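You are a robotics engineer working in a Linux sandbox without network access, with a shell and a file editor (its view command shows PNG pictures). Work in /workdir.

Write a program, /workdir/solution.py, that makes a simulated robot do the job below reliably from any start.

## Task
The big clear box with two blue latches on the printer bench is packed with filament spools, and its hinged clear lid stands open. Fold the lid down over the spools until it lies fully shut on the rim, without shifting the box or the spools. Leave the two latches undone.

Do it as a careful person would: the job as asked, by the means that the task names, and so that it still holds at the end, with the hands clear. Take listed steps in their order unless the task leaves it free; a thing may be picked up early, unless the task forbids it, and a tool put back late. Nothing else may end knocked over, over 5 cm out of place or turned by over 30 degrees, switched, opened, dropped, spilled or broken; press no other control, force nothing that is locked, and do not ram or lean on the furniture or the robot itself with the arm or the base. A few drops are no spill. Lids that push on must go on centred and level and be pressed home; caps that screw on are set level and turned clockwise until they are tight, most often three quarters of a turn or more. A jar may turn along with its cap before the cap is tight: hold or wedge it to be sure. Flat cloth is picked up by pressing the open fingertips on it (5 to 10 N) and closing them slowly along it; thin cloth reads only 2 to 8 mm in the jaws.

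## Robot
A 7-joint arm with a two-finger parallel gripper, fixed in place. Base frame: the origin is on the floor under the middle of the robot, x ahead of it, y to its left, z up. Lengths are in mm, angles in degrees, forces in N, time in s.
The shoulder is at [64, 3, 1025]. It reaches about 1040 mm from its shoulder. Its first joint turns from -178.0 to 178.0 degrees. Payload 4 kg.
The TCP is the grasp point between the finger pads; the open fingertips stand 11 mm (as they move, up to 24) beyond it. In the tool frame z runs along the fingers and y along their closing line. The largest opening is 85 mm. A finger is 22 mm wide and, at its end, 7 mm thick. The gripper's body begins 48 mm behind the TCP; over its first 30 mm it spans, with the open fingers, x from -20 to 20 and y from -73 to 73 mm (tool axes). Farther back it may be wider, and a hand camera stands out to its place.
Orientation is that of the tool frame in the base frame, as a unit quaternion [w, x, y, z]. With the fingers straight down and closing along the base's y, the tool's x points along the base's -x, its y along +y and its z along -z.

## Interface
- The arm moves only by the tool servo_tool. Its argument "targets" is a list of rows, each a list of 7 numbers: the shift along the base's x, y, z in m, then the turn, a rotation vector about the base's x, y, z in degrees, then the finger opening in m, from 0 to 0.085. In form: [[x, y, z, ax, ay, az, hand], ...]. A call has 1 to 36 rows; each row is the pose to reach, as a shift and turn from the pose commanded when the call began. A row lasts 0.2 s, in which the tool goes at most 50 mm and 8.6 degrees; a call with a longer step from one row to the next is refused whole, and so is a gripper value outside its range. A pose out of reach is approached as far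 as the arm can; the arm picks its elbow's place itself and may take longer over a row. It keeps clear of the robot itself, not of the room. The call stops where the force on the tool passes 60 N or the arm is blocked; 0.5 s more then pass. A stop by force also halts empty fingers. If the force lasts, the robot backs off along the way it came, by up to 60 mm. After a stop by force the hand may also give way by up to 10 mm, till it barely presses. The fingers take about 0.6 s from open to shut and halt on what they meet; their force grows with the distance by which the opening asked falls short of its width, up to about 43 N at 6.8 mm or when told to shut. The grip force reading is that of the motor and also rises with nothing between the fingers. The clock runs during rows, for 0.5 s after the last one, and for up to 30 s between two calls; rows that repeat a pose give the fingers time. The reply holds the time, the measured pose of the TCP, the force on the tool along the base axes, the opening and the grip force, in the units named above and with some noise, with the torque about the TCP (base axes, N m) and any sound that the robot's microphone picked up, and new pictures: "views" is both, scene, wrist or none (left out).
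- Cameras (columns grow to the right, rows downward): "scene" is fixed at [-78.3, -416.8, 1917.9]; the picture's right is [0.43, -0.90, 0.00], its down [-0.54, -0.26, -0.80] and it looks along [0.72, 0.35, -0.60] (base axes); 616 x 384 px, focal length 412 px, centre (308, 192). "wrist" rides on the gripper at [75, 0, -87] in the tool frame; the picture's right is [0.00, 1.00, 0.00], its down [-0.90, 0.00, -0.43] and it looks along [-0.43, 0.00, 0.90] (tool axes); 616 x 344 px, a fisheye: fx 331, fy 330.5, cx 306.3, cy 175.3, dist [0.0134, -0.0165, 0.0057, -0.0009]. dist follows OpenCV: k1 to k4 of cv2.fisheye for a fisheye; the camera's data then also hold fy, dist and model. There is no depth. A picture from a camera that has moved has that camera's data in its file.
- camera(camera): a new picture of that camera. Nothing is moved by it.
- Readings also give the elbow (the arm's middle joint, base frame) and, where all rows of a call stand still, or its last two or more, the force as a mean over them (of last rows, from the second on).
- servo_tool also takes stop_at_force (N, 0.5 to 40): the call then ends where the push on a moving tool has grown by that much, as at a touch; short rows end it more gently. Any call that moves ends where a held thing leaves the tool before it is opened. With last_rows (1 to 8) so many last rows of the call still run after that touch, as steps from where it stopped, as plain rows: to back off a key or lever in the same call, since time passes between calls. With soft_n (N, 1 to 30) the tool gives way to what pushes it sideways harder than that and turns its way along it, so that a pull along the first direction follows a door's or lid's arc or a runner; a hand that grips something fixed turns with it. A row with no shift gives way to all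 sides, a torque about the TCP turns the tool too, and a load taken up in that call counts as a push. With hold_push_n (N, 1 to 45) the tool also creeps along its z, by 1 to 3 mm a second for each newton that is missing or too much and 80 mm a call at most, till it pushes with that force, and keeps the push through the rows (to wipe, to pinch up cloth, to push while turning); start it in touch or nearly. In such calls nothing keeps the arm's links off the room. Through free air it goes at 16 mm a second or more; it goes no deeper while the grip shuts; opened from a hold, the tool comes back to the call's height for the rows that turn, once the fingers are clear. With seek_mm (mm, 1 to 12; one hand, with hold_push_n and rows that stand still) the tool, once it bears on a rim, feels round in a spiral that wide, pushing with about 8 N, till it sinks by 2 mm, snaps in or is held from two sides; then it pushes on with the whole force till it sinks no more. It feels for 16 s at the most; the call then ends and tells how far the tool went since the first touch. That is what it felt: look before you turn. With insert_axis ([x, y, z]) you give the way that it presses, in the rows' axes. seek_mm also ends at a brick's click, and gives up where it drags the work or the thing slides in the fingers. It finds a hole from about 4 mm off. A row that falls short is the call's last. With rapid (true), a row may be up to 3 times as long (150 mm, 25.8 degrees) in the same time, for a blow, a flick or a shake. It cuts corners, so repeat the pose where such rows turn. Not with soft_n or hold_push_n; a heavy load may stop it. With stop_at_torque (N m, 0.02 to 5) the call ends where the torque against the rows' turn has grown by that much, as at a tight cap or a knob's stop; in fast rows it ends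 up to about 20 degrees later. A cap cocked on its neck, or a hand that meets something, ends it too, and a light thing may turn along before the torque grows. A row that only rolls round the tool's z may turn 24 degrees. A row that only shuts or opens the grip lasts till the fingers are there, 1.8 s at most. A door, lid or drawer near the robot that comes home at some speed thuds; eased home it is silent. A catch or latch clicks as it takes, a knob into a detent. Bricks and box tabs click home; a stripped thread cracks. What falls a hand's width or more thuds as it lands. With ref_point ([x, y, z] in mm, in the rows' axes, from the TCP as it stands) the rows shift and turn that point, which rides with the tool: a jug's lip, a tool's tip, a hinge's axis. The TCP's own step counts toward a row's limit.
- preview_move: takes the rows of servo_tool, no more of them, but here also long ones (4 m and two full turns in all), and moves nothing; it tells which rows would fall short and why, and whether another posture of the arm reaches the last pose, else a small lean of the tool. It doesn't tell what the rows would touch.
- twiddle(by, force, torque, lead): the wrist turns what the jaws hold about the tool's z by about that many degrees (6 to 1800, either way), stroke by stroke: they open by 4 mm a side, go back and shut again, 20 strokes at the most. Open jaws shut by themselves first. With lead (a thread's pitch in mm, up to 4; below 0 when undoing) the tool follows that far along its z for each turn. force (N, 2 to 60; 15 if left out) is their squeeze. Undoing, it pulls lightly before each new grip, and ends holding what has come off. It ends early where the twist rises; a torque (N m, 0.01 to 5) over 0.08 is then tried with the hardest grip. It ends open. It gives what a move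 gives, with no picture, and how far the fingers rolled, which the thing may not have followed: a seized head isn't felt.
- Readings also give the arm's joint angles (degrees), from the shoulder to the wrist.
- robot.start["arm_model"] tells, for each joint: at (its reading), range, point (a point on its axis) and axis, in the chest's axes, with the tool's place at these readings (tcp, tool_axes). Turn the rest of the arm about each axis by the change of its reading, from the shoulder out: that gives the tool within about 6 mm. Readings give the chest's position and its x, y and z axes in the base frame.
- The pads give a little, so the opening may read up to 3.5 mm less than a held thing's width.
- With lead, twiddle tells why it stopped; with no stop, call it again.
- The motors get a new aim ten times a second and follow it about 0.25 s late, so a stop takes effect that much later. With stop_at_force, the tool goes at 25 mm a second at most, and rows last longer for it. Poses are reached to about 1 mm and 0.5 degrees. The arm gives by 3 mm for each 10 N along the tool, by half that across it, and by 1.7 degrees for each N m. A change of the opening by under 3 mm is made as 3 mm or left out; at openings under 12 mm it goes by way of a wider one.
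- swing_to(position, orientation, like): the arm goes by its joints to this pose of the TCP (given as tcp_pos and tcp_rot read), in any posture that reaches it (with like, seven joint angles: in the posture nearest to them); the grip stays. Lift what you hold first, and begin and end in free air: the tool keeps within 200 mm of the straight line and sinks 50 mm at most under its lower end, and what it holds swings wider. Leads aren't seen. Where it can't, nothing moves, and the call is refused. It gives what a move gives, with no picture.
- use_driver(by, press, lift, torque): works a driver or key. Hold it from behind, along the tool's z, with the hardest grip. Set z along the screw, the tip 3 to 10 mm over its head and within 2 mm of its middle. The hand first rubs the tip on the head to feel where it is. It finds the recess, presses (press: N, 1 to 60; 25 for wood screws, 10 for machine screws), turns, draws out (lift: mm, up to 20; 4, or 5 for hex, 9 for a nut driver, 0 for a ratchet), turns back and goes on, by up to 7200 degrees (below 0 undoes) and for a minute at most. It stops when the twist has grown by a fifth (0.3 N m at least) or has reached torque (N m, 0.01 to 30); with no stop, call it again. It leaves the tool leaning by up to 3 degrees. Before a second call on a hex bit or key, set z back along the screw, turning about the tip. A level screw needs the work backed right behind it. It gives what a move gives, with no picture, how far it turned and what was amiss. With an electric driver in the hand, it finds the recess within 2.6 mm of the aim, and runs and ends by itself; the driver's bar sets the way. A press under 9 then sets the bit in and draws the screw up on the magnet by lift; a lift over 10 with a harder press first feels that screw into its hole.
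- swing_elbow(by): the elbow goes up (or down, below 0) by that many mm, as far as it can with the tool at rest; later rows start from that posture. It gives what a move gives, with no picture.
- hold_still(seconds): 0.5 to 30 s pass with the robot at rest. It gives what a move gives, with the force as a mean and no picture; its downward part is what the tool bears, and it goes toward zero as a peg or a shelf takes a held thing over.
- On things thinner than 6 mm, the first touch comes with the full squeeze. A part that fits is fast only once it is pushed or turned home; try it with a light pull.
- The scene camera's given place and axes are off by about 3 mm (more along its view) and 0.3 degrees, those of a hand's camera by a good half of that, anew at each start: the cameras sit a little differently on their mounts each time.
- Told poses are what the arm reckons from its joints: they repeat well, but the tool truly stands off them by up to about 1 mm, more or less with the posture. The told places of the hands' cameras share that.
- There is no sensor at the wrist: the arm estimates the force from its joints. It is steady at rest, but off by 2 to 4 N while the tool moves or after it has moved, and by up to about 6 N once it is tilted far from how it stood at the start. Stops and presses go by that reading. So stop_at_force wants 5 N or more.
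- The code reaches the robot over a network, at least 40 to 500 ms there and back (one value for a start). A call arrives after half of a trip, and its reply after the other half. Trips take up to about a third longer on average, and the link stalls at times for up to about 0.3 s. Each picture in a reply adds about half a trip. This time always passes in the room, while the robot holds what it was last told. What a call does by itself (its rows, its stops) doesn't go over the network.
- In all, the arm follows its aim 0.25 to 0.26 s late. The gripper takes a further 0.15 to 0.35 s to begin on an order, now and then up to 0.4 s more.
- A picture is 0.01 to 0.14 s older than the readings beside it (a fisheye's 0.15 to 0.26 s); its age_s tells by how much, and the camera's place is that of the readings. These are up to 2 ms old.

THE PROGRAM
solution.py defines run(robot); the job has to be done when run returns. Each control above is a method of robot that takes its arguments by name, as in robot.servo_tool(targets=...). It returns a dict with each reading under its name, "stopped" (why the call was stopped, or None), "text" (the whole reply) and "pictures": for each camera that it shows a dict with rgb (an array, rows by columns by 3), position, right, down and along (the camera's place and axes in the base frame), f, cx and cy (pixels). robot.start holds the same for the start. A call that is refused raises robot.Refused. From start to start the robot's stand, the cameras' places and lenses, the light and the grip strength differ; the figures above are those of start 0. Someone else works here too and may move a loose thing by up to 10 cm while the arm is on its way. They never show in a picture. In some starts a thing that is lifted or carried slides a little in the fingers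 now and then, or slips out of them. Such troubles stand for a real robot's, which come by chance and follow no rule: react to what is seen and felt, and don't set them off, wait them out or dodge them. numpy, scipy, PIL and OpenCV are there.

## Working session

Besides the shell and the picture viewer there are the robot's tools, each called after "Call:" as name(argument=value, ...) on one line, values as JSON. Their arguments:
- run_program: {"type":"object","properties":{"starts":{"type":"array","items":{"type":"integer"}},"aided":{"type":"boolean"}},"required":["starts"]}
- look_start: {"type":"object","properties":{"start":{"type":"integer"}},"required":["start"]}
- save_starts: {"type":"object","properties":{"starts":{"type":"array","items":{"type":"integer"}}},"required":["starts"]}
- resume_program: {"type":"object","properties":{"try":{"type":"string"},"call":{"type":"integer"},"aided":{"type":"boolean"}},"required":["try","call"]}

Start 0 reads:
time: 0.0
tcp_pos: [372.8, 17.8, 1129.2]
tcp_rot: [0.0, 0.0, 1.0, 0.0]
force: [0.0, 0.0, 0.0]
moment: [0.0, 0.0, 0.0]
grip_width: 85.1
grip_force: 0.0
joint angles: [128.0, -49.1, 53.8, 92.6, 42.1, 114.6, 114.4]
elbow: [259.8, -243.1, 1304.1]
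chest position: [-0.0, 0.1, 1024.7]
chest axes: [[1.0, 0.0, 0.0], [0.0, 1.0, 0.0], [0.0, 0.0, 1.0]]
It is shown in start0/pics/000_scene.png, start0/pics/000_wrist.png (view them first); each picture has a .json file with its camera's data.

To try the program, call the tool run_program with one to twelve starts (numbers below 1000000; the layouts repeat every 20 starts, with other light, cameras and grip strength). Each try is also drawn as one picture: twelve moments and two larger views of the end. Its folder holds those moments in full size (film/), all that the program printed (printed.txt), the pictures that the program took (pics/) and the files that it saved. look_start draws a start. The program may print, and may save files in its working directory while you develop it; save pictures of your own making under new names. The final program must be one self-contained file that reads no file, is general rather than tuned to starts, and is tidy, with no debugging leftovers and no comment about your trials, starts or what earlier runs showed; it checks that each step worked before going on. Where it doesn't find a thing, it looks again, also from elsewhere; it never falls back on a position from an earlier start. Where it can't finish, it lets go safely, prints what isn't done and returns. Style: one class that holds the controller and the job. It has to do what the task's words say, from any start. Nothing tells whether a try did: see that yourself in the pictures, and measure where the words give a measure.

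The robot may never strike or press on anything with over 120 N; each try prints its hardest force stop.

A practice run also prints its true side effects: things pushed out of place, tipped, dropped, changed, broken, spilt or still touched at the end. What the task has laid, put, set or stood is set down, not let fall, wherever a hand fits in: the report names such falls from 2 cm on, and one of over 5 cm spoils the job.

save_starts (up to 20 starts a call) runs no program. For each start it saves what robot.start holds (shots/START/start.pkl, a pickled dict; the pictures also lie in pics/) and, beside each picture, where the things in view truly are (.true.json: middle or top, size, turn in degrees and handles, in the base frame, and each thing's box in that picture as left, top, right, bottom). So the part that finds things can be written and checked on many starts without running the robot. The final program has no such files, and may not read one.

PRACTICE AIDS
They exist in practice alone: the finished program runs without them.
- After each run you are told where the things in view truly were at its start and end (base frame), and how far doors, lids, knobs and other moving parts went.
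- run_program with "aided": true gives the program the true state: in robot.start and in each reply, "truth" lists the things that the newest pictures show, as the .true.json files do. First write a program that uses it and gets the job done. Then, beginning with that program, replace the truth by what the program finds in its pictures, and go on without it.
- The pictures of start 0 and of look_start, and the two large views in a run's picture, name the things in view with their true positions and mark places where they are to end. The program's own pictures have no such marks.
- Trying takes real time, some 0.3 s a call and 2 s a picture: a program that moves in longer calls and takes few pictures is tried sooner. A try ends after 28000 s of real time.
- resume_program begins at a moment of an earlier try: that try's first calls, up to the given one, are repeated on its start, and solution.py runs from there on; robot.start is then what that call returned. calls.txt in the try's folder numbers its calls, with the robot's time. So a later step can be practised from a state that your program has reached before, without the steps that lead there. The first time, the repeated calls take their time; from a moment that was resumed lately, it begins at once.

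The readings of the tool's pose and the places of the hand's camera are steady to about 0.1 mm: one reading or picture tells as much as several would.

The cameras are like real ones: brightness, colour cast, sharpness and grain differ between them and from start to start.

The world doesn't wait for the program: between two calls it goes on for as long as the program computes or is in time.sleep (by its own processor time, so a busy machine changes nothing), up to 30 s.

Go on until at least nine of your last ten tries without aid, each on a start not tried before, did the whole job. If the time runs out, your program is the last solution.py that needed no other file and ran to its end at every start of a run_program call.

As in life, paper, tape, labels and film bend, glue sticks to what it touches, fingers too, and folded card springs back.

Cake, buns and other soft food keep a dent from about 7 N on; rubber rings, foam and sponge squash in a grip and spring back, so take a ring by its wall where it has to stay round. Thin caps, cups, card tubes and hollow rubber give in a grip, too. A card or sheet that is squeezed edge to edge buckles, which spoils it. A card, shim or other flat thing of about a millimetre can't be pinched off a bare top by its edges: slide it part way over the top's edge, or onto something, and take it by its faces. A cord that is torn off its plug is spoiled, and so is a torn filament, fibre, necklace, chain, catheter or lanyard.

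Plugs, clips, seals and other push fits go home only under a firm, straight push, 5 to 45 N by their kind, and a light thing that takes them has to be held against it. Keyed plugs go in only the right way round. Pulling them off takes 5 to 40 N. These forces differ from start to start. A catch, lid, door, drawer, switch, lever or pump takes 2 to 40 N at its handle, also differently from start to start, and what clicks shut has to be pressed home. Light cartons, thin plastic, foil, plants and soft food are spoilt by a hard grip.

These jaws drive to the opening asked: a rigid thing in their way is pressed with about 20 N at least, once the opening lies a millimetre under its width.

```bash
cd /workdir; ls -laR . | head -50; cat start0/pics/*.json
```

```text
.:
total 16
drwxr-xr-x  4 agent agent 4096 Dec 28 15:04 .
drwxr-xr-x 22 root  root  4096 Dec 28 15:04 ..
drwxr-xr-x  2 agent agent 4096 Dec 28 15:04 pics
drwxr-xr-x  3 agent agent 4096 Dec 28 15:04 start0

./pics:
total 8
drwxr-xr-x 2 agent agent 4096 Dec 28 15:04 .
drwxr-xr-x 4 agent agent 4096 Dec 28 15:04 ..

./start0:
total 12
drwxr-xr-x 3 agent agent 4096 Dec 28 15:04 .
drwxr-xr-x 4 agent agent 4096 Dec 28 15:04 ..
drwxr-xr-x 2 agent agent 4096 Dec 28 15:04 pics

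./start0/pics:
total 668
drwxr-xr-x 2 agent agent   4096 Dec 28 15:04 .
drwxr-xr-x 3 agent agent   4096 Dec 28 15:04 ..
-rw-r--r-- 1 agent agent    196 Jan  1  1970 000_scene.json
-rw-r--r-- 1 agent agent 400379 Jan  1  1970 000_scene.png
-rw-r--r-- 1 agent agent    269 Jan  1  1970 000_wrist.json
-rw-r--r-- 1 agent agent 265379 Jan  1  1970 000_wrist.png
{"position": [-78.3, -416.8, 1917.9], "right": [0.435, -0.9004, 0.0], "down": [-0.5428, -0.2622, -0.7979], "along": [0.7184, 0.3471, -0.6028], "f": 411.7, "cx": 308.0, "cy": 192.0, "age_s": 0.032}{"position": [297.9, 17.5, 1216.0], "right": [0.0008, 1.0, -0.0001], "down": [0.9023, -0.0007, 0.431], "along": [0.431, -0.0004, -0.9023], "f": 331.0, "cx": 306.3, "cy": 175.3, "fy": 330.5, "dist": [0.0134, -0.0165, 0.0057, -0.0009], "model": "fisheye", "age_s": 0.192}
```

View /workdir/start0/pics/000_scene.png

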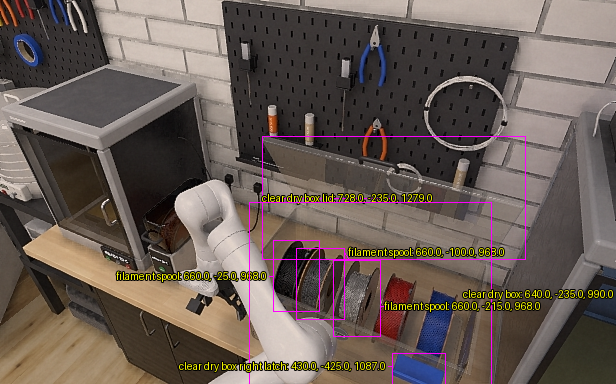

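View /workdir/start0/pics/000_wrist.png

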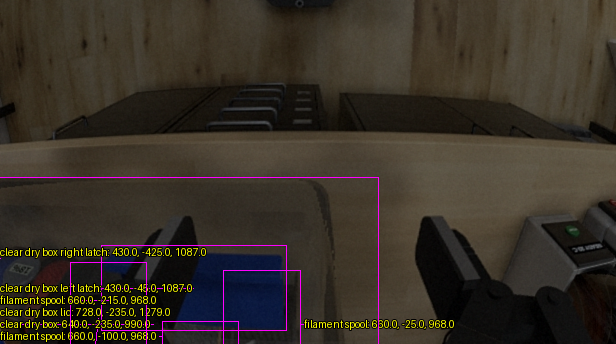

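Call:
save_starts(starts=[0,1,2,3,4,5,6,7,8,9,10,11,12,13,14,15,16,17,18,19])

```text
shots/0: start.pkl, pics/000_scene.true.json, pics/000_wrist.true.json
shots/1: start.pkl, pics/000_scene.true.json, pics/000_wrist.true.json
shots/2: start.pkl, pics/000_scene.true.json, pics/000_wrist.true.json
shots/3: start.pkl, pics/000_scene.true.json, pics/000_wrist.true.json
shots/4: start.pkl, pics/000_scene.true.json, pics/000_wrist.true.json
shots/5: start.pkl, pics/000_scene.true.json, pics/000_wrist.true.json
shots/6: start.pkl, pics/000_scene.true.json, pics/000_wrist.true.json
shots/7: start.pkl, pics/000_scene.true.json, pics/000_wrist.true.json
shots/8: start.pkl, pics/000_scene.true.json, pics/000_wrist.true.json
shots/9: start.pkl, pics/000_scene.true.json, pics/000_wrist.true.json
shots/10: start.pkl, pics/000_scene.true.json, pics/000_wrist.true.json
shots/11: start.pkl, pics/000_scene.true.json, pics/000_wrist.true.json
shots/12: start.pkl, pics/000_scene.true.json, pics/000_wrist.true.json
shots/13: start.pkl, pics/000_scene.true.json, pics/000_wrist.true.json
shots/14: start.pkl, pics/000_scene.true.json, pics/000_wrist.true.json
shots/15: start.pkl, pics/000_scene.true.json, pics/000_wrist.true.json
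shots/16: start.pkl, pics/000_scene.true.json, pics/000_wrist.true.json
shots/17: start.pkl, pics/000_scene.true.json, pics/000_wrist.true.json
shots/18: start.pkl, pics/000_scene.true.json, pics/000_wrist.true.json
shots/19: start.pkl, pics/000_scene.true.json, pics/000_wrist.true.json
```

Call:
look_start(start=1)

```text
time: 0.0
tcp_pos: [484.4, 107.9, 1129.7]
tcp_rot: [0.001, 0.0, 1.0, 0.0]
force: [0.0, 0.0, 0.0]
moment: [0.0, 0.0, 0.0]
grip_width: 85.1
grip_force: 0.1
joint angles: [-6.9, 20.0, -32.6, 69.9, 10.7, 92.9, 156.4]
elbow: [199.1, -23.0, 1420.9]
chest position: [-0.0, 0.1, 1024.8]
chest axes: [[1.0, 0.0, 0.0], [0.0, 1.0, 0.0], [0.0, 0.0, 1.0]]
pictures: runs/002_start1/pics/000_scene.png, runs/002_start1/pics/000_wrist.png
```

```bash
cd /workdir; cat shots/0/pics/000_scene.true.json; echo; ls shots/0/pics; python3 -c "
import pickle
d=pickle.load(open('shots/0/start.pkl','rb'))
for k,v in d.items():
    if k!='pictures': print(k,v)
print({k:{a:(b if a!='rgb' else b.shape) for a,b in v.items()} for k,v in d['pictures'].items()})
"; nproc; python3 -c "import cv2,scipy,numpy;print(cv2.__version__,scipy.__version__,numpy.__version__)"; pip list 2>/dev/null
```

```text
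{"time_s": 0.0, "things": [{"name": "clear dry box lid", "centre": [728.0, -235.0, 1279.0], "handles": [[628.0, -235.0, 1454.0]], "moves": "turns", "axis": [0.0, 1.0, 0.0], "pivot": [818.0, -235.0, 1125.0], "now": 60.0, "shut_open": [0.0, 88.0], "box": [262, 136, 525, 259]}, {"name": "clear dry box left latch", "centre": [430.0, -45.0, 1087.0], "handles": [[416.0, -45.0, 1082.0]], "moves": "turns", "axis": [0.0, -1.0, 0.0], "pivot": [459.0, -45.0, 1093.0], "now": 100.0, "shut_open": [0.0, 100.0]}, {"name": "filament spool", "centre": [660.0, -25.0, 968.0], "size": [198.0, 198.0, 65.0], "yaw": -136.0, "tilt": 90, "foot_top_z": [869.0, 1067.0], "box": [273, 240, 319, 311]}, {"name": "filament spool", "centre": [660.0, -100.0, 968.0], "size": [198.0, 198.0, 65.0], "yaw": -136.0, "tilt": 90, "foot_top_z": [869.0, 1067.0], "box": [296, 248, 344, 319]}, {"name": "clear dry box", "centre": [640.0, -235.0, 990.0], "size": [576.0, 356.0, 250.0], "yaw": -90.0, "tilt": 0, "foot_top_z": [865.0, 1115.0], "box": [249, 202, 491, 384]}, {"name": "filament spool", "centre": [660.0, -215.0, 968.0], "size": [198.0, 198.0, 65.0], "yaw": -136.0, "tilt": 90, "foot_top_z": [869.0, 1067.0], "box": [333, 260, 380, 336]}, {"name": "clear dry box right latch", "centre": [430.0, -425.0, 1087.0], "handles": [[416.0, -425.0, 1082.0]], "moves": "turns", "axis": [0.0, -1.0, 0.0], "pivot": [459.0, -425.0, 1093.0], "now": 100.0, "shut_open": [0.0, 100.0], "box": [392, 353, 445, 384]}]}
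000_scene.json
000_scene.png
000_scene.true.json
000_wrist.json
000_wrist.png
000_wrist.true.json
stopped None
text time: 0.0
tcp_pos: [372.8, 17.8, 1129.2]
tcp_rot: [0.0, 0.0, 1.0, 0.0]
force: [0.0, 0.0, 0.0]
moment: [0.0, 0.0, 0.0]
grip_width: 85.1
grip_force: 0.0
joint angles: [128.0, -49.1, 53.8, 92.6, 42.1, 114.6, 114.4]
elbow: [259.8, -243.1, 1304.1]
chest position: [-0.0, 0.1, 1024.7]
chest axes: [[1.0, 0.0, 0.0], [0.0, 1.0, 0.0], [0.0, 0.0, 1.0]]
time 0.0
tcp_pos [372.8, 17.8, 1129.2]
tcp_rot [0.0, 0.0, 1.0, 0.0]
force [0.0, 0.0, 0.0]
moment [0.0, 0.0, 0.0]
grip_width 85.1
grip_force 0.0
joint angles [128.0, -49.1, 53.8, 92.6, 42.1, 114.6, 114.4]
elbow [259.8, -243.1, 1304.1]
chest position [-0.0, 0.1, 1024.7]
chest axes [[1.0, 0.0, 0.0], [0.0, 1.0, 0.0], [0.0, 0.0, 1.0]]
arm_model {'at': [127.98, -49.08, 53.79, 92.64, 42.09, 114.56, 114.39], 'range': [[-175.0, 175.0], [-126.0, 126.0], [-175.0, 175.0], [2.0, 145.0], [-175.0, 175.0], [-117.0, 117.0], [-175.0, 175.0]], 'point': [[60.0, 0.0, -128.4], [64.2, 3.3, 0.0], [167.1, -118.1, 137.8], [259.9, -243.0, 279.5], [333.2, -70.1, 370.0], [372.9, 17.7, 414.0], [372.7, 17.8, 246.6]], 'axis': [[0.0, 0.0, 1.0], [-0.7882, -0.6154, 0.0], [-0.4651, 0.5956, -0.655], [-0.7908, 0.053, 0.6097], [-0.376, -0.8281, -0.4157], [-0.9105, 0.4134, 0.0001], [0.0001, -0.0001, 1.0]], 'slides': [False, False, False, False, False, False, False], 'tcp': [372.7, 17.8, 104.5], 'tool_axes': [[-1.0, 0.0005, 0.0001], [0.0005, 1.0, 0.0001], [-0.0001, 0.0001, -1.0]]}
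{'scene': {'position': array([ -78.3, -416.8, 1917.9]), 'right': array([ 0.435 , -0.9004,  0.    ]), 'down': array([-0.5428, -0.2622, -0.7979]), 'along': array([ 0.7184,  0.3471, -0.6028]), 'f': 411.7, 'cx': 308.0, 'cy': 192.0, 'age_s': 0.032, 'rgb': (384, 616, 3)}, 'wrist': {'position': array([ 297.9,   17.5, 1216. ]), 'right': array([ 8.e-04,  1.e+00, -1.e-04]), 'down': array([ 9.023e-01, -7.000e-04,  4.310e-01]), 'along': array([ 4.310e-01, -4.000e-04, -9.023e-01]), 'f': 331.0, 'cx': 306.3, 'cy': 175.3, 'fy': 330.5, 'dist': array([ 0.0134, -0.0165,  0.0057, -0.0009]), 'model': 'fisheye', 'age_s': 0.192, 'rgb': (344, 616, 3)}}
2
4.12.0 1.16.1 2.3.5
```

View /workdir/runs/002_start1/pics/000_scene.png

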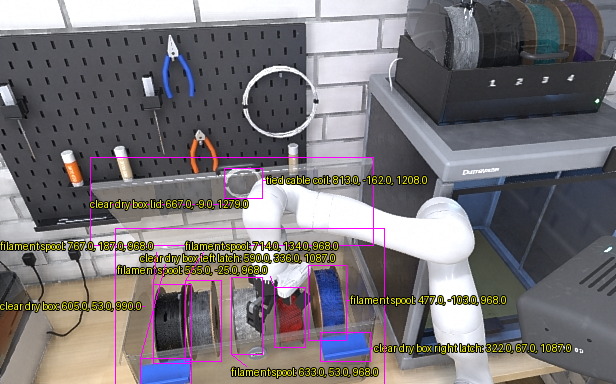

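```bash
cd /workdir; cat > tab.py <<'E'
import json,pickle,numpy as np,sys
for s in range(20):
    d=pickle.load(open(f'shots/{s}/start.pkl','rb'))
    T={}
    for c in ['scene','wrist']:
        for t in json.load(open(f'shots/{s}/pics/000_{c}.true.json'))['things']:
            T.setdefault(t['name'],t)
    l=T.get('clear dry box lid'); b=T.get('clear dry box')
    print(s,'tcp',d['tcp_pos'],d['tcp_rot'],'J',d['joint angles'],'chest',d['chest position'],'cam',d['pictures']['scene']['position'],d['pictures']['scene']['f'])
    print('   lid',{k:l[k] for k in ['centre','handles','axis','pivot','now','shut_open']} if l else None)
    print('   box',{k:b[k] for k in ['centre','size','yaw','foot_top_z']} if b else None, [ (k[14:],T[k]['pivot'],T[k]['now']) for k in T if 'latch' in k])
    print('   ',[k for k in T if 'clear' not in k])
E
python3 tab.py
python3 -c "
from PIL import Image
import pickle
for g in range(4):
  W=Image.new('RGB',(616*2,384*3))
  for i in range(6):
    s=g*6+i
    if s>19: break
    d=pickle.load(open(f'shots/{s}/start.pkl','rb'))
    W.paste(Image.fromarray(d['pictures']['scene']['rgb']),(616*(i%2),384*(i//2)))
  W.save(f'pics/sc{g}.png')
"
```

```text
0 tcp [372.8, 17.8, 1129.2] [0.0, 0.0, 1.0, 0.0] J [128.0, -49.1, 53.8, 92.6, 42.1, 114.6, 114.4] chest [-0.0, 0.1, 1024.7] cam [ -78.3 -416.8 1917.9] 411.7
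   lid {'centre': [728.0, -235.0, 1279.0], 'handles': [[628.0, -235.0, 1454.0]], 'axis': [0.0, 1.0, 0.0], 'pivot': [818.0, -235.0, 1125.0], 'now': 60.0, 'shut_open': [0.0, 88.0]}
   box {'centre': [640.0, -235.0, 990.0], 'size': [576.0, 356.0, 250.0], 'yaw': -90.0, 'foot_top_z': [865.0, 1115.0]} [('left latch', [459.0, -45.0, 1093.0], 100.0), ('right latch', [459.0, -425.0, 1093.0], 100.0)]
    ['filament spool']
1 tcp [484.4, 107.9, 1129.7] [0.001, 0.0, 1.0, 0.0] J [-6.9, 20.0, -32.6, 69.9, 10.7, 92.9, 156.4] chest [-0.0, 0.1, 1024.8] cam [  77.6  564.7 1892.7] 416.0
   lid {'centre': [667.0, -9.0, 1279.0], 'handles': [[596.0, 62.0, 1454.0]], 'axis': [0.71, 0.71, 0.0], 'pivot': [730.0, -73.0, 1125.0], 'now': 60.0, 'shut_open': [0.0, 88.0]}
   box {'centre': [605.0, 53.0, 990.0], 'size': [576.0, 356.0, 250.0], 'yaw': -135.0, 'foot_top_z': [865.0, 1115.0]} [('right latch', [342.0, 47.0, 1093.0], 100.0), ('left latch', [611.0, 315.0, 1093.0], 100.0)]
    ['filament spool', 'tied cable coil']
2 tcp [488.6, -99.6, 1129.3] [0.0, 0.0, 1.0, 0.001] J [-2.0, 17.4, 16.8, 70.8, -5.0, 92.5, -162.1] chest [-0.1, -0.1, 1024.6] cam [ 250.1 -750.4 2134.3] 527.5
   lid {'centre': [716.0, 313.0, 1279.0], 'handles': [[646.0, 243.0, 1454.0]], 'axis': [-0.71, 0.71, 0.0], 'pivot': [780.0, 377.0, 1125.0], 'now': 60.0, 'shut_open': [0.0, 88.0]}
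   box {'centre': [654.0, 251.0, 990.0], 'size': [576.0, 356.0, 250.0], 'yaw': -45.0, 'foot_top_z': [865.0, 1115.0]} [('right latch', [660.0, -11.0, 1093.0], 100.0), ('left latch', [392.0, 257.0, 1093.0], 100.0)]
    ['filament spool']
3 tcp [372.2, 18.4, 1129.3] [-0.001, -0.001, 1.0, -0.001] J [128.1, -49.0, 53.9, 92.6, 42.0, 114.6, 114.4] chest [0.1, 0.0, 1024.7] cam [-278.4 -787.5 1974.4] 527.5
   lid {'centre': [728.0, -235.0, 1279.0], 'handles': [[628.0, -235.0, 1454.0]], 'axis': [0.0, 1.0, 0.0], 'pivot': [818.0, -235.0, 1125.0], 'now': 60.0, 'shut_open': [0.0, 88.0]}
   box {'centre': [640.0, -235.0, 990.0], 'size': [576.0, 356.0, 250.0], 'yaw': -90.0, 'foot_top_z': [865.0, 1115.0]} [('left latch', [459.0, -45.0, 1093.0], 100.0), ('right latch', [459.0, -425.0, 1093.0], 100.0)]
    ['filament spool']
4 tcp [483.5, 108.2, 1128.9] [-0.001, -0.002, 1.0, -0.001] J [-6.8, 20.0, -32.5, 70.0, 10.7, 93.0, 156.6] chest [-0.1, -0.1, 1024.7] cam [1200.6  527.4 2112.3] 527.5
   lid {'centre': [667.0, -9.0, 1279.0], 'handles': [[596.0, 62.0, 1454.0]], 'axis': [0.71, 0.71, 0.0], 'pivot': [730.0, -73.0, 1125.0], 'now': 60.0, 'shut_open': [0.0, 88.0]}
   box {'centre': [605.0, 53.0, 990.0], 'size': [576.0, 356.0, 250.0], 'yaw': -135.0, 'foot_top_z': [865.0, 1115.0]} [('right latch', [342.0, 47.0, 1093.0], 100.0), ('left latch', [611.0, 315.0, 1093.0], 100.0)]
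    ['filament spool', 'tied cable coil']
5 tcp [487.8, -99.9, 1129.6] [0.0, 0.0, 1.0, 0.002] J [-2.0, 17.4, 16.9, 70.8, -5.1, 92.5, -162.0] chest [0.1, 0.1, 1024.7] cam [1053.4  141.3 2055.6] 490.9
   lid {'centre': [716.0, 313.0, 1279.0], 'handles': [[646.0, 243.0, 1454.0]], 'axis': [-0.71, 0.71, 0.0], 'pivot': [780.0, 377.0, 1125.0], 'now': 60.0, 'shut_open': [0.0, 88.0]}
   box {'centre': [654.0, 251.0, 990.0], 'size': [576.0, 356.0, 250.0], 'yaw': -45.0, 'foot_top_z': [865.0, 1115.0]} [('right latch', [660.0, -11.0, 1093.0], 100.0), ('left latch', [392.0, 257.0, 1093.0], 100.0)]
    ['filament spool']
6 tcp [372.3, 17.8, 1129.3] [0.0, 0.001, 1.0, 0.001] J [127.9, -49.1, 53.8, 92.7, 42.0, 114.5, 114.4] chest [0.0, -0.0, 1024.7] cam [ 798.9  322.  2007.5] 519.7
   lid {'centre': [728.0, -235.0, 1279.0], 'handles': [[628.0, -235.0, 1454.0]], 'axis': [0.0, 1.0, 0.0], 'pivot': [818.0, -235.0, 1125.0], 'now': 60.0, 'shut_open': [0.0, 88.0]}
   box {'centre': [640.0, -235.0, 990.0], 'size': [576.0, 356.0, 250.0], 'yaw': -90.0, 'foot_top_z': [865.0, 1115.0]} [('left latch', [459.0, -45.0, 1093.0], 100.0), ('right latch', [459.0, -425.0, 1093.0], 100.0)]
    ['filament spool']
7 tcp [484.7, 107.6, 1129.4] [0.001, -0.001, 1.0, 0.0] J [-7.0, 20.0, -32.6, 69.9, 10.7, 92.9, 156.6] chest [-0.1, -0.1, 1024.9] cam [ 928.6  398.4 1924.8] 466.0
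   lid {'centre': [667.0, -9.0, 1279.0], 'handles': [[596.0, 62.0, 1454.0]], 'axis': [0.71, 0.71, 0.0], 'pivot': [730.0, -73.0, 1125.0], 'now': 60.0, 'shut_open': [0.0, 88.0]}
   box {'centre': [605.0, 53.0, 990.0], 'size': [576.0, 356.0, 250.0], 'yaw': -135.0, 'foot_top_z': [865.0, 1115.0]} [('right latch', [342.0, 47.0, 1093.0], 100.0), ('left latch', [611.0, 315.0, 1093.0], 100.0)]
    ['filament spool', 'tied cable coil']
8 tcp [488.4, -100.7, 1129.5] [0.0, 0.002, 1.0, 0.0] J [-2.1, 17.4, 16.9, 70.8, -5.0, 92.5, -162.2] chest [-0.0, 0.2, 1024.7] cam [ 507.3  705.5 1992.8] 527.5
   lid {'centre': [716.0, 313.0, 1279.0], 'handles': [[646.0, 243.0, 1454.0]], 'axis': [-0.71, 0.71, 0.0], 'pivot': [780.0, 377.0, 1125.0], 'now': 60.0, 'shut_open': [0.0, 88.0]}
   box {'centre': [654.0, 251.0, 990.0], 'size': [576.0, 356.0, 250.0], 'yaw': -45.0, 'foot_top_z': [865.0, 1115.0]} [('right latch', [660.0, -11.0, 1093.0], 100.0), ('left latch', [392.0, 257.0, 1093.0], 100.0)]
    ['filament spool']
9 tcp [372.1, 17.8, 1129.3] [-0.002, 0.0, 1.0, 0.002] J [128.0, -49.2, 53.7, 92.6, 41.9, 114.6, 114.4] chest [-0.0, -0.1, 1024.7] cam [-114.  -489.4 1817.9] 421.4
   lid {'centre': [728.0, -235.0, 1279.0], 'handles': [[628.0, -235.0, 1454.0]], 'axis': [0.0, 1.0, 0.0], 'pivot': [818.0, -235.0, 1125.0], 'now': 60.0, 'shut_open': [0.0, 88.0]}
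   box {'centre': [640.0, -235.0, 990.0], 'size': [576.0, 356.0, 250.0], 'yaw': -90.0, 'foot_top_z': [865.0, 1115.0]} [('left latch', [459.0, -45.0, 1093.0], 100.0), ('right latch', [459.0, -425.0, 1093.0], 100.0)]
    ['filament spool']
10 tcp [484.0, 108.5, 1129.3] [0.0, 0.0, 1.0, 0.0] J [-6.9, 20.0, -32.6, 70.0, 10.6, 92.9, 156.5] chest [-0.0, 0.1, 1024.9] cam [ 104.1  566.7 1909.8] 418.4
   lid {'centre': [667.0, -9.0, 1279.0], 'handles': [[596.0, 62.0, 1454.0]], 'axis': [0.71, 0.71, 0.0], 'pivot': [730.0, -73.0, 1125.0], 'now': 60.0, 'shut_open': [0.0, 88.0]}
   box {'centre': [605.0, 53.0, 990.0], 'size': [576.0, 356.0, 250.0], 'yaw': -135.0, 'foot_top_z': [865.0, 1115.0]} [('right latch', [342.0, 47.0, 1093.0], 100.0), ('left latch', [611.0, 315.0, 1093.0], 100.0)]
    ['filament spool', 'tied cable coil']
11 tcp [488.3, -100.5, 1129.7] [0.0, 0.001, 1.0, 0.0] J [-2.0, 17.4, 16.8, 70.8, -4.9, 92.5, -162.2] chest [0.1, 0.1, 1024.7] cam [ 414.3  800.3 1861.4] 523.2
   lid {'centre': [716.0, 313.0, 1279.0], 'handles': [[646.0, 243.0, 1454.0]], 'axis': [-0.71, 0.71, 0.0], 'pivot': [780.0, 377.0, 1125.0], 'now': 60.0, 'shut_open': [0.0, 88.0]}
   box {'centre': [654.0, 251.0, 990.0], 'size': [576.0, 356.0, 250.0], 'yaw': -45.0, 'foot_top_z': [865.0, 1115.0]} [('right latch', [660.0, -11.0, 1093.0], 100.0)]
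    ['filament spool']
12 tcp [373.1, 17.2, 1129.1] [0.001, 0.002, 1.0, -0.001] J [127.9, -49.0, 53.9, 92.7, 42.2, 114.5, 114.3] chest [0.0, -0.0, 1024.7] cam [  27.4 -634.2 1834. ] 419.8
   lid {'centre': [728.0, -235.0, 1279.0], 'handles': [[628.0, -235.0, 1454.0]], 'axis': [0.0, 1.0, 0.0], 'pivot': [818.0, -235.0, 1125.0], 'now': 60.0, 'shut_open': [0.0, 88.0]}
   box {'centre': [640.0, -235.0, 990.0], 'size': [576.0, 356.0, 250.0], 'yaw': -90.0, 'foot_top_z': [865.0, 1115.0]} [('left latch', [459.0, -45.0, 1093.0], 100.0)]
    ['filament spool']
13 tcp [484.5, 108.1, 1129.8] [0.002, 0.0, 1.0, -0.001] J [-6.8, 19.9, -32.5, 69.9, 10.7, 92.9, 156.4] chest [0.0, -0.1, 1024.7] cam [  89.6  553.1 1913.2] 419.8
   lid {'centre': [667.0, -9.0, 1279.0], 'handles': [[596.0, 62.0, 1454.0]], 'axis': [0.71, 0.71, 0.0], 'pivot': [730.0, -73.0, 1125.0], 'now': 60.0, 'shut_open': [0.0, 88.0]}
   box {'centre': [605.0, 53.0, 990.0], 'size': [576.0, 356.0, 250.0], 'yaw': -135.0, 'foot_top_z': [865.0, 1115.0]} [('right latch', [342.0, 47.0, 1093.0], 100.0), ('left latch', [611.0, 315.0, 1093.0], 100.0)]
    ['filament spool', 'tied cable coil']
14 tcp [488.5, -100.1, 1129.3] [0.0, 0.0, 1.0, 0.0] J [-2.0, 17.4, 16.8, 70.8, -5.0, 92.5, -162.2] chest [0.0, 0.0, 1024.8] cam [  44.1  929.8 2102.7] 527.5
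   lid {'centre': [716.0, 313.0, 1279.0], 'handles': [[646.0, 243.0, 1454.0]], 'axis': [-0.71, 0.71, 0.0], 'pivot': [780.0, 377.0, 1125.0], 'now': 60.0, 'shut_open': [0.0, 88.0]}
   box {'centre': [654.0, 251.0, 990.0], 'size': [576.0, 356.0, 250.0], 'yaw': -45.0, 'foot_top_z': [865.0, 1115.0]} [('right latch', [660.0, -11.0, 1093.0], 100.0), ('left latch', [392.0, 257.0, 1093.0], 100.0)]
    ['filament spool']
15 tcp [483.8, 108.2, 1129.4] [0.0, 0.0, 1.0, 0.0] J [-6.9, 20.0, -32.6, 70.0, 10.6, 93.0, 156.5] chest [0.1, 0.0, 1024.8] cam [ 895.8  200.4 2032.9] 471.2
   lid {'centre': [667.0, -9.0, 1279.0], 'handles': [[596.0, 62.0, 1454.0]], 'axis': [0.71, 0.71, 0.0], 'pivot': [730.0, -73.0, 1125.0], 'now': 60.0, 'shut_open': [0.0, 88.0]}
   box {'centre': [605.0, 53.0, 990.0], 'size': [576.0, 356.0, 250.0], 'yaw': -135.0, 'foot_top_z': [865.0, 1115.0]} [('right latch', [342.0, 47.0, 1093.0], 100.0), ('left latch', [611.0, 315.0, 1093.0], 100.0)]
    ['filament spool', 'tied cable coil']
16 tcp [488.7, -100.4, 1129.4] [0.0, 0.0, 1.0, 0.0] J [-2.0, 17.4, 16.8, 70.8, -4.9, 92.5, -162.2] chest [0.0, -0.1, 1024.8] cam [ 273.9 -537.4 1816.9] 454.8
   lid {'centre': [716.0, 313.0, 1279.0], 'handles': [[646.0, 243.0, 1454.0]], 'axis': [-0.71, 0.71, 0.0], 'pivot': [780.0, 377.0, 1125.0], 'now': 60.0, 'shut_open': [0.0, 88.0]}
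   box {'centre': [654.0, 251.0, 990.0], 'size': [576.0, 356.0, 250.0], 'yaw': -45.0, 'foot_top_z': [865.0, 1115.0]} [('right latch', [660.0, -11.0, 1093.0], 100.0), ('left latch', [392.0, 257.0, 1093.0], 100.0)]
    ['filament spool']
17 tcp [483.9, 108.5, 1129.4] [0.0, 0.0, 1.0, 0.0] J [-6.9, 20.0, -32.6, 70.0, 10.6, 92.9, 156.5] chest [-0.1, -0.0, 1024.9] cam [ -75.   877.6 2009.1] 527.5
   lid {'centre': [667.0, -9.0, 1279.0], 'handles': [[596.0, 62.0, 1454.0]], 'axis': [0.71, 0.71, 0.0], 'pivot': [730.0, -73.0, 1125.0], 'now': 60.0, 'shut_open': [0.0, 88.0]}
   box {'centre': [605.0, 53.0, 990.0], 'size': [576.0, 356.0, 250.0], 'yaw': -135.0, 'foot_top_z': [865.0, 1115.0]} [('right latch', [342.0, 47.0, 1093.0], 100.0), ('left latch', [611.0, 315.0, 1093.0], 100.0)]
    ['filament spool', 'tied cable coil']
18 tcp [488.7, -100.0, 1129.6] [0.0, 0.0, 1.0, 0.0] J [-2.0, 17.4, 16.8, 70.7, -5.0, 92.5, -162.1] chest [-0.0, 0.1, 1024.9] cam [1012.7  203.6 2081.7] 476.2
   lid {'centre': [716.0, 313.0, 1279.0], 'handles': [[646.0, 243.0, 1454.0]], 'axis': [-0.71, 0.71, 0.0], 'pivot': [780.0, 377.0, 1125.0], 'now': 60.0, 'shut_open': [0.0, 88.0]}
   box {'centre': [654.0, 251.0, 990.0], 'size': [576.0, 356.0, 250.0], 'yaw': -45.0, 'foot_top_z': [865.0, 1115.0]} [('right latch', [660.0, -11.0, 1093.0], 100.0), ('left latch', [392.0, 257.0, 1093.0], 100.0)]
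    ['filament spool']
19 tcp [488.8, -99.5, 1128.8] [0.0, 0.0, 1.0, 0.0] J [-2.0, 17.5, 16.7, 70.8, -5.0, 92.5, -162.2] chest [-0.1, -0.2, 1024.9] cam [1035.1   -6.5 2056.7] 527.5
   lid {'centre': [716.0, 313.0, 1279.0], 'handles': [[646.0, 243.0, 1454.0]], 'axis': [-0.71, 0.71, 0.0], 'pivot': [780.0, 377.0, 1125.0], 'now': 60.0, 'shut_open': [0.0, 88.0]}
   box {'centre': [654.0, 251.0, 990.0], 'size': [576.0, 356.0, 250.0], 'yaw': -45.0, 'foot_top_z': [865.0, 1115.0]} [('right latch', [660.0, -11.0, 1093.0], 100.0), ('left latch', [392.0, 257.0, 1093.0], 100.0)]
    ['filament spool']
```

```bash
cd /workdir; ls -la . pics
```

```text
.:
total 28
drwxr-xr-x  6 agent agent 4096 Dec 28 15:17 .
drwxr-xr-x 22 root  root  4096 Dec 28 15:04 ..
drwxr-xr-x  2 agent agent 4096 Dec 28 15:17 pics
drwxr-xr-x  3 agent agent 4096 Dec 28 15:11 runs
drwxr-xr-x 22 agent agent 4096 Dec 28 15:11 shots
drwxr-xr-x  3 agent agent 4096 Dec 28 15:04 start0
-rw-r--r--  1 agent agent  806 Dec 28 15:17 tab.py

pics:
total 7212
drwxr-xr-x 2 agent agent    4096 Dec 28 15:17 .
drwxr-xr-x 6 agent agent    4096 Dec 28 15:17 ..
-rw-r--r-- 1 agent agent 2275110 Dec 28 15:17 sc0.png
-rw-r--r-- 1 agent agent 2073659 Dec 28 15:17 sc1.png
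-rw-r--r-- 1 agent agent 2290385 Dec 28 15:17 sc2.png
-rw-r--r-- 1 agent agent  726532 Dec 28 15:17 sc3.png
```

View /workdir/pics/sc0.png

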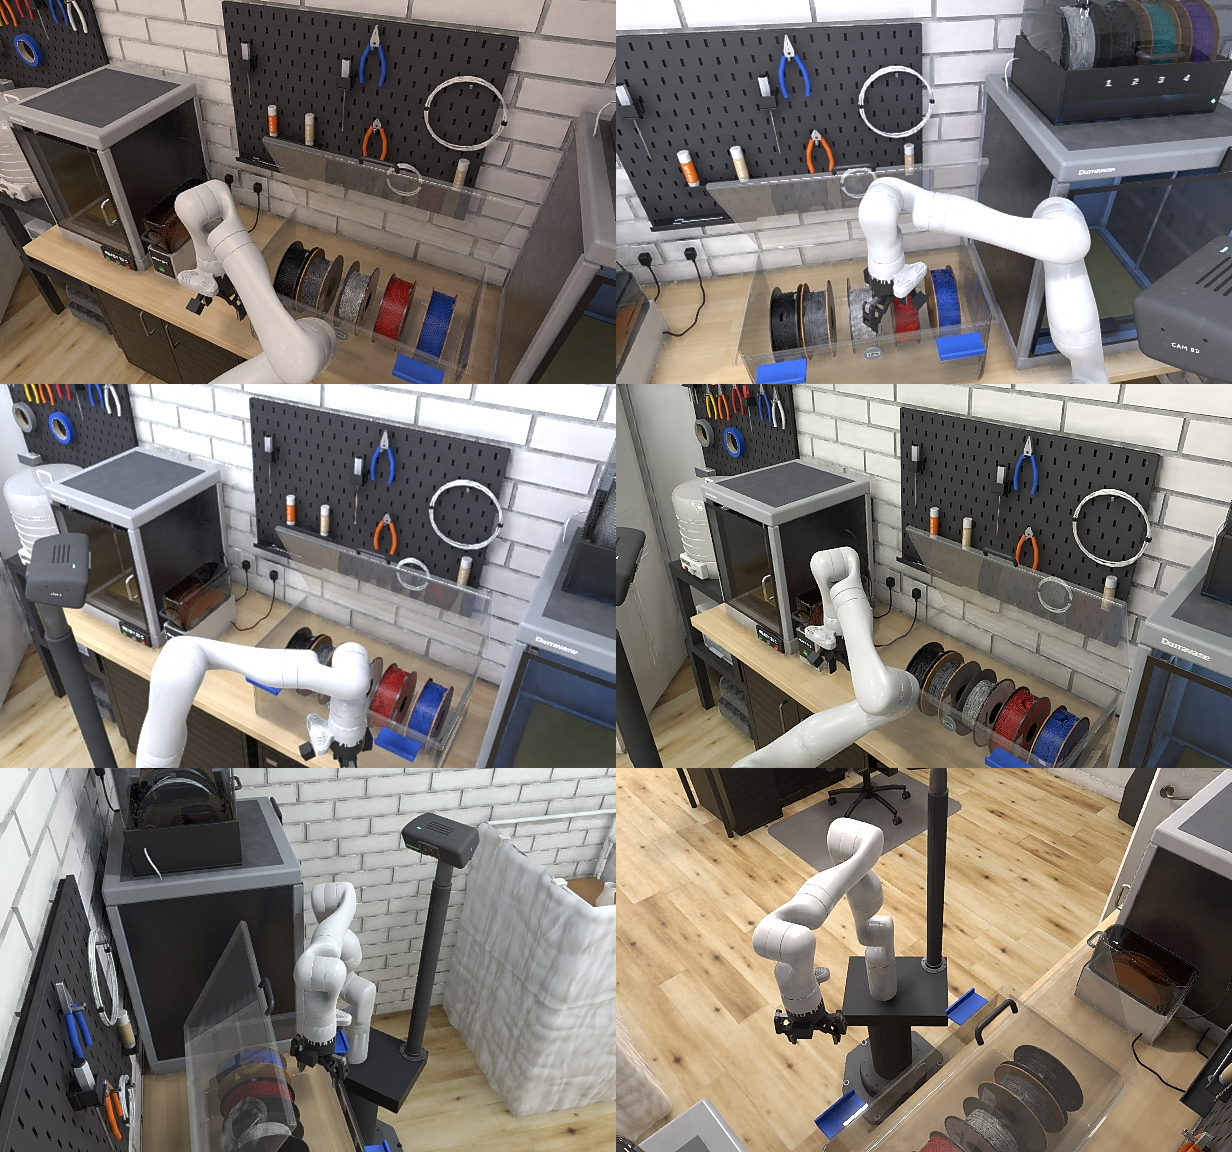

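View /workdir/pics/sc1.png

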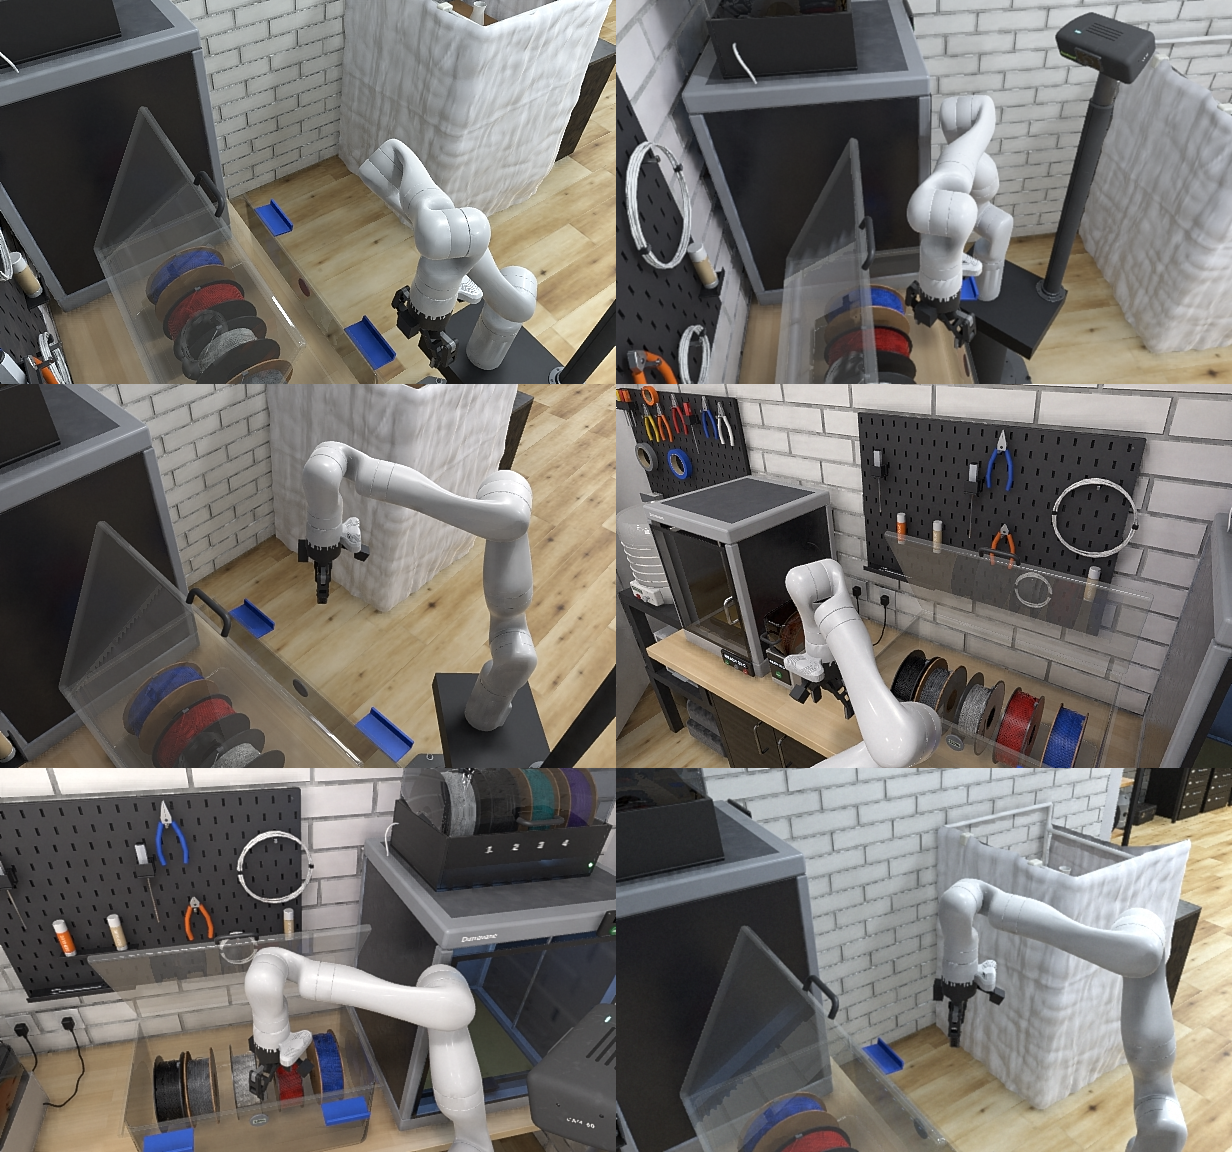

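View /workdir/pics/sc2.png

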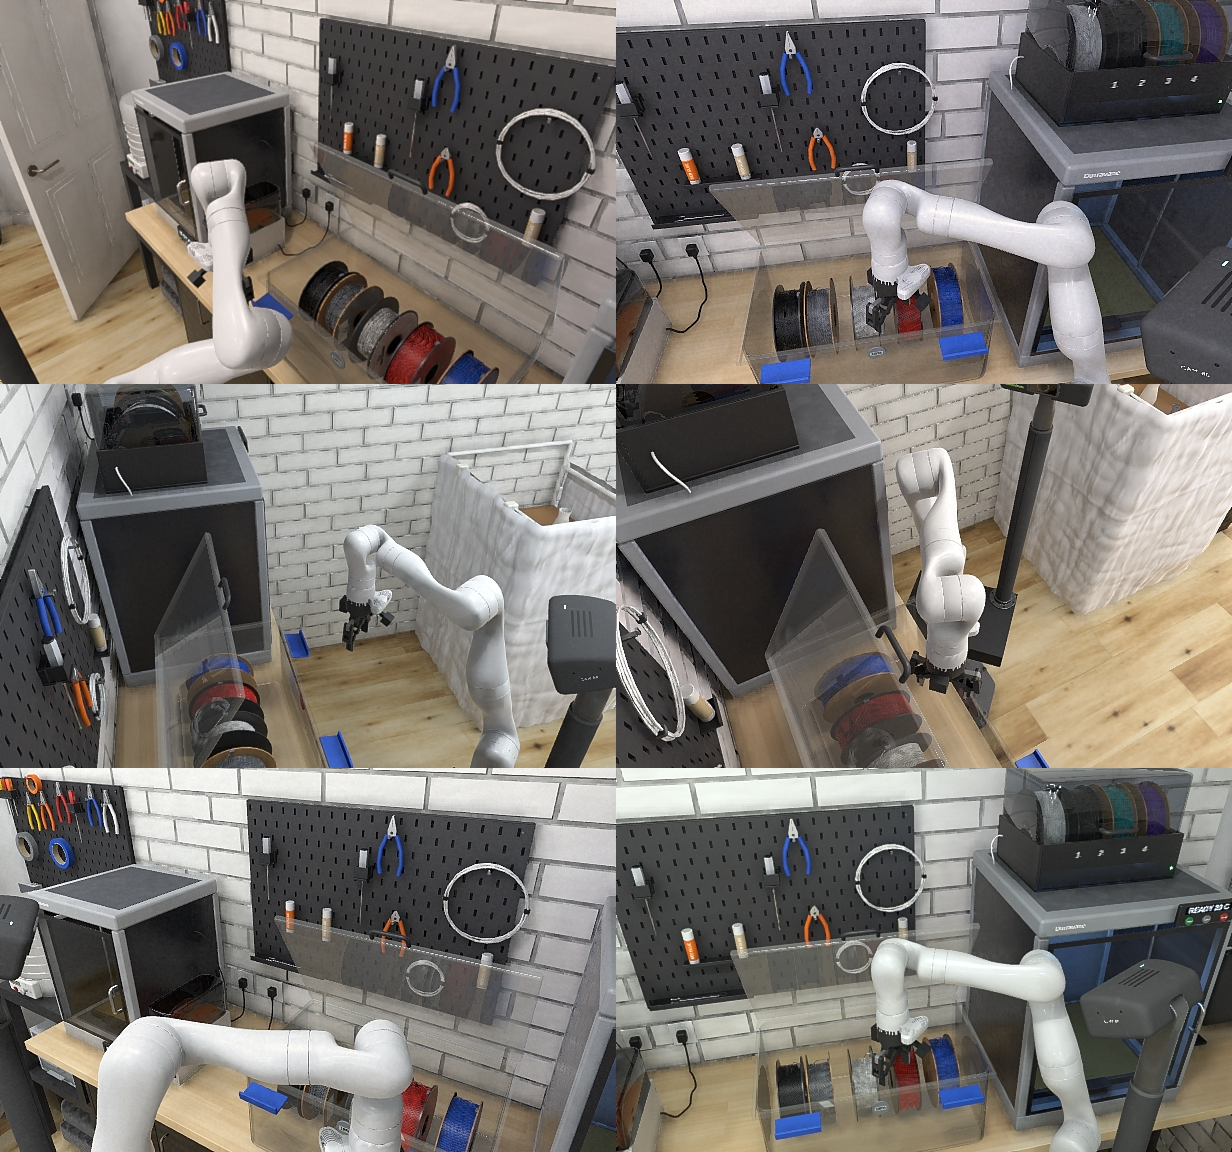

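```bash
cd /workdir; cat > crop.py <<'E'
from PIL import Image
import pickle,json,numpy as np
def proj(c,p):
    d=np.array(p)-c['position']; z=d@c['along']
    return c['cx']+c['f']*(d@c['right'])/z, c['cy']+c['f']*(d@c['down'])/z
W=Image.new('RGB',(1440,960))
for i,s in enumerate([5,6,8,11,15,19]):
    d=pickle.load(open(f'shots/{s}/start.pkl','rb')); c=d['pictures']['scene']
    l=[t for t in json.load(open(f'shots/{s}/pics/000_scene.true.json'))['things'] if t['name'].endswith('lid')][0]
    u,v=proj(c,l['handles'][0])
    a=c['rgb'].copy(); a[int(v),int(u)]=(255,0,0)
    W.paste(Image.fromarray(a).crop((int(u)-60,int(v)-60,int(u)+60,int(v)+60)).resize((480,480),Image.BICUBIC),(480*(i%3),480*(i//3)))
W.save('pics/h.png')
W=Image.new('RGB',(616*2,344*3))
for i in range(6):
    d=pickle.load(open(f'shots/{i}/start.pkl','rb'))
    W.paste(Image.fromarray(d['pictures']['wrist']['rgb']),(616*(i%2),344*(i//2)))
W.save('pics/w.png')
for s in range(20):
    d=pickle.load(open(f'shots/{s}/start.pkl','rb')); c=d['pictures']['wrist']
    print(s,c['position']-d['tcp_pos'],c['along'],c['right'],c['f'],c.get('model'),c['rgb'].shape,d['pictures']['scene'].get('model'),d['pictures']['scene']['rgb'].shape)
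E
python3 crop.py
```

```text
0 [-74.9  -0.3  86.8] [ 4.310e-01 -4.000e-04 -9.023e-01] [ 8.e-04  1.e+00 -1.e-04] 331.0 fisheye (344, 616, 3) None (384, 616, 3)
1 [-74.8   0.3  86.6] [ 0.4321  0.0015 -0.9018] [-0.0011  1.      0.0011] 331.0 fisheye (344, 616, 3) None (384, 616, 3)
2 [-74.8   0.3  86.7] [ 0.4314  0.0012 -0.9022] [0.001  1.     0.0019] 331.0 fisheye (344, 616, 3) None (384, 616, 3)
3 [-75.3  -0.6  86.7] [ 0.4288  0.0011 -0.9034] [-3.4e-03  1.0e+00 -3.0e-04] 331.0 fisheye (344, 616, 3) None (384, 616, 3)
4 [-74.2  -0.6  86.6] [ 0.4294 -0.0013 -0.9032] [-0.0033  1.     -0.0031] 331.0 fisheye (344, 616, 3) None (384, 616, 3)
5 [-75.3  -0.5  86.4] [ 0.4296  0.0021 -0.903 ] [0.001  1.     0.0028] 331.0 fisheye (344, 616, 3) None (384, 616, 3)
6 [-75.3   0.   86.8] [ 4.309e-01  8.000e-04 -9.024e-01] [7.0e-04 1.0e+00 1.2e-03] 331.0 fisheye (344, 616, 3) None (384, 616, 3)
7 [-75.    0.3  86.5] [ 0.4318  0.0011 -0.902 ] [-1.4e-03  1.0e+00  6.0e-04] 331.0 fisheye (344, 616, 3) None (384, 616, 3)
8 [-75.3   0.   86.6] [ 0.431  -0.0021 -0.9024] [ 0.0028  1.     -0.001 ] 331.0 fisheye (344, 616, 3) None (384, 616, 3)
9 [-75.    0.2  86.9] [ 0.4285  0.0033 -0.9035] [4.0e-04 1.0e+00 3.9e-03] 331.0 fisheye (344, 616, 3) None (384, 616, 3)
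10 [-75.    0.4  86.6] [ 0.4301  0.     -0.9028] [1.3e-03 1.0e+00 6.0e-04] 331.0 fisheye (344, 616, 3) None (384, 616, 3)
11 [-74.8  -0.3  86.5] [ 0.431  -0.0018 -0.9024] [ 0.0021  1.     -0.0011] 331.0 fisheye (344, 616, 3) None (384, 616, 3)
12 [-74.7   0.9  86.4] [ 0.4322 -0.0031 -0.9018] [ 0.0036  1.     -0.0017] 331.0 fisheye (344, 616, 3) None (384, 616, 3)
13 [-75.2   0.6  86. ] [ 0.432  -0.0024 -0.9019] [ 0.0014  1.     -0.0021] 331.0 fisheye (344, 616, 3) None (384, 616, 3)
14 [-74.7  -0.4  86.7] [ 4.304e-01 -1.000e-04 -9.027e-01] [-0.e+00  1.e+00 -1.e-04] 331.0 fisheye (344, 616, 3) None (384, 616, 3)
15 [-75.4  -0.4  86.5] [ 0.4301 -0.0016 -0.9028] [ 8.0e-04  1.0e+00 -1.3e-03] 331.0 fisheye (344, 616, 3) None (384, 616, 3)
16 [-74.5   0.   86.5] [ 4.312e-01  6.000e-04 -9.022e-01] [-4.e-04  1.e+00  4.e-04] 331.0 fisheye (344, 616, 3) None (384, 616, 3)
17 [-75.1   0.5  86.6] [ 0.4312 -0.     -0.9022] [5.e-04 1.e+00 2.e-04] 331.0 fisheye (344, 616, 3) None (384, 616, 3)
18 [-74.9   0.4  86.3] [ 4.306e-01 -1.000e-04 -9.025e-01] [-4.e-04  1.e+00 -2.e-04] 331.0 fisheye (344, 616, 3) None (384, 616, 3)
19 [-74.3   0.1  86.6] [ 0.4298  0.0011 -0.9029] [-1.9e-03  1.0e+00  4.0e-04] 331.0 fisheye (344, 616, 3) None (384, 616, 3)
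```

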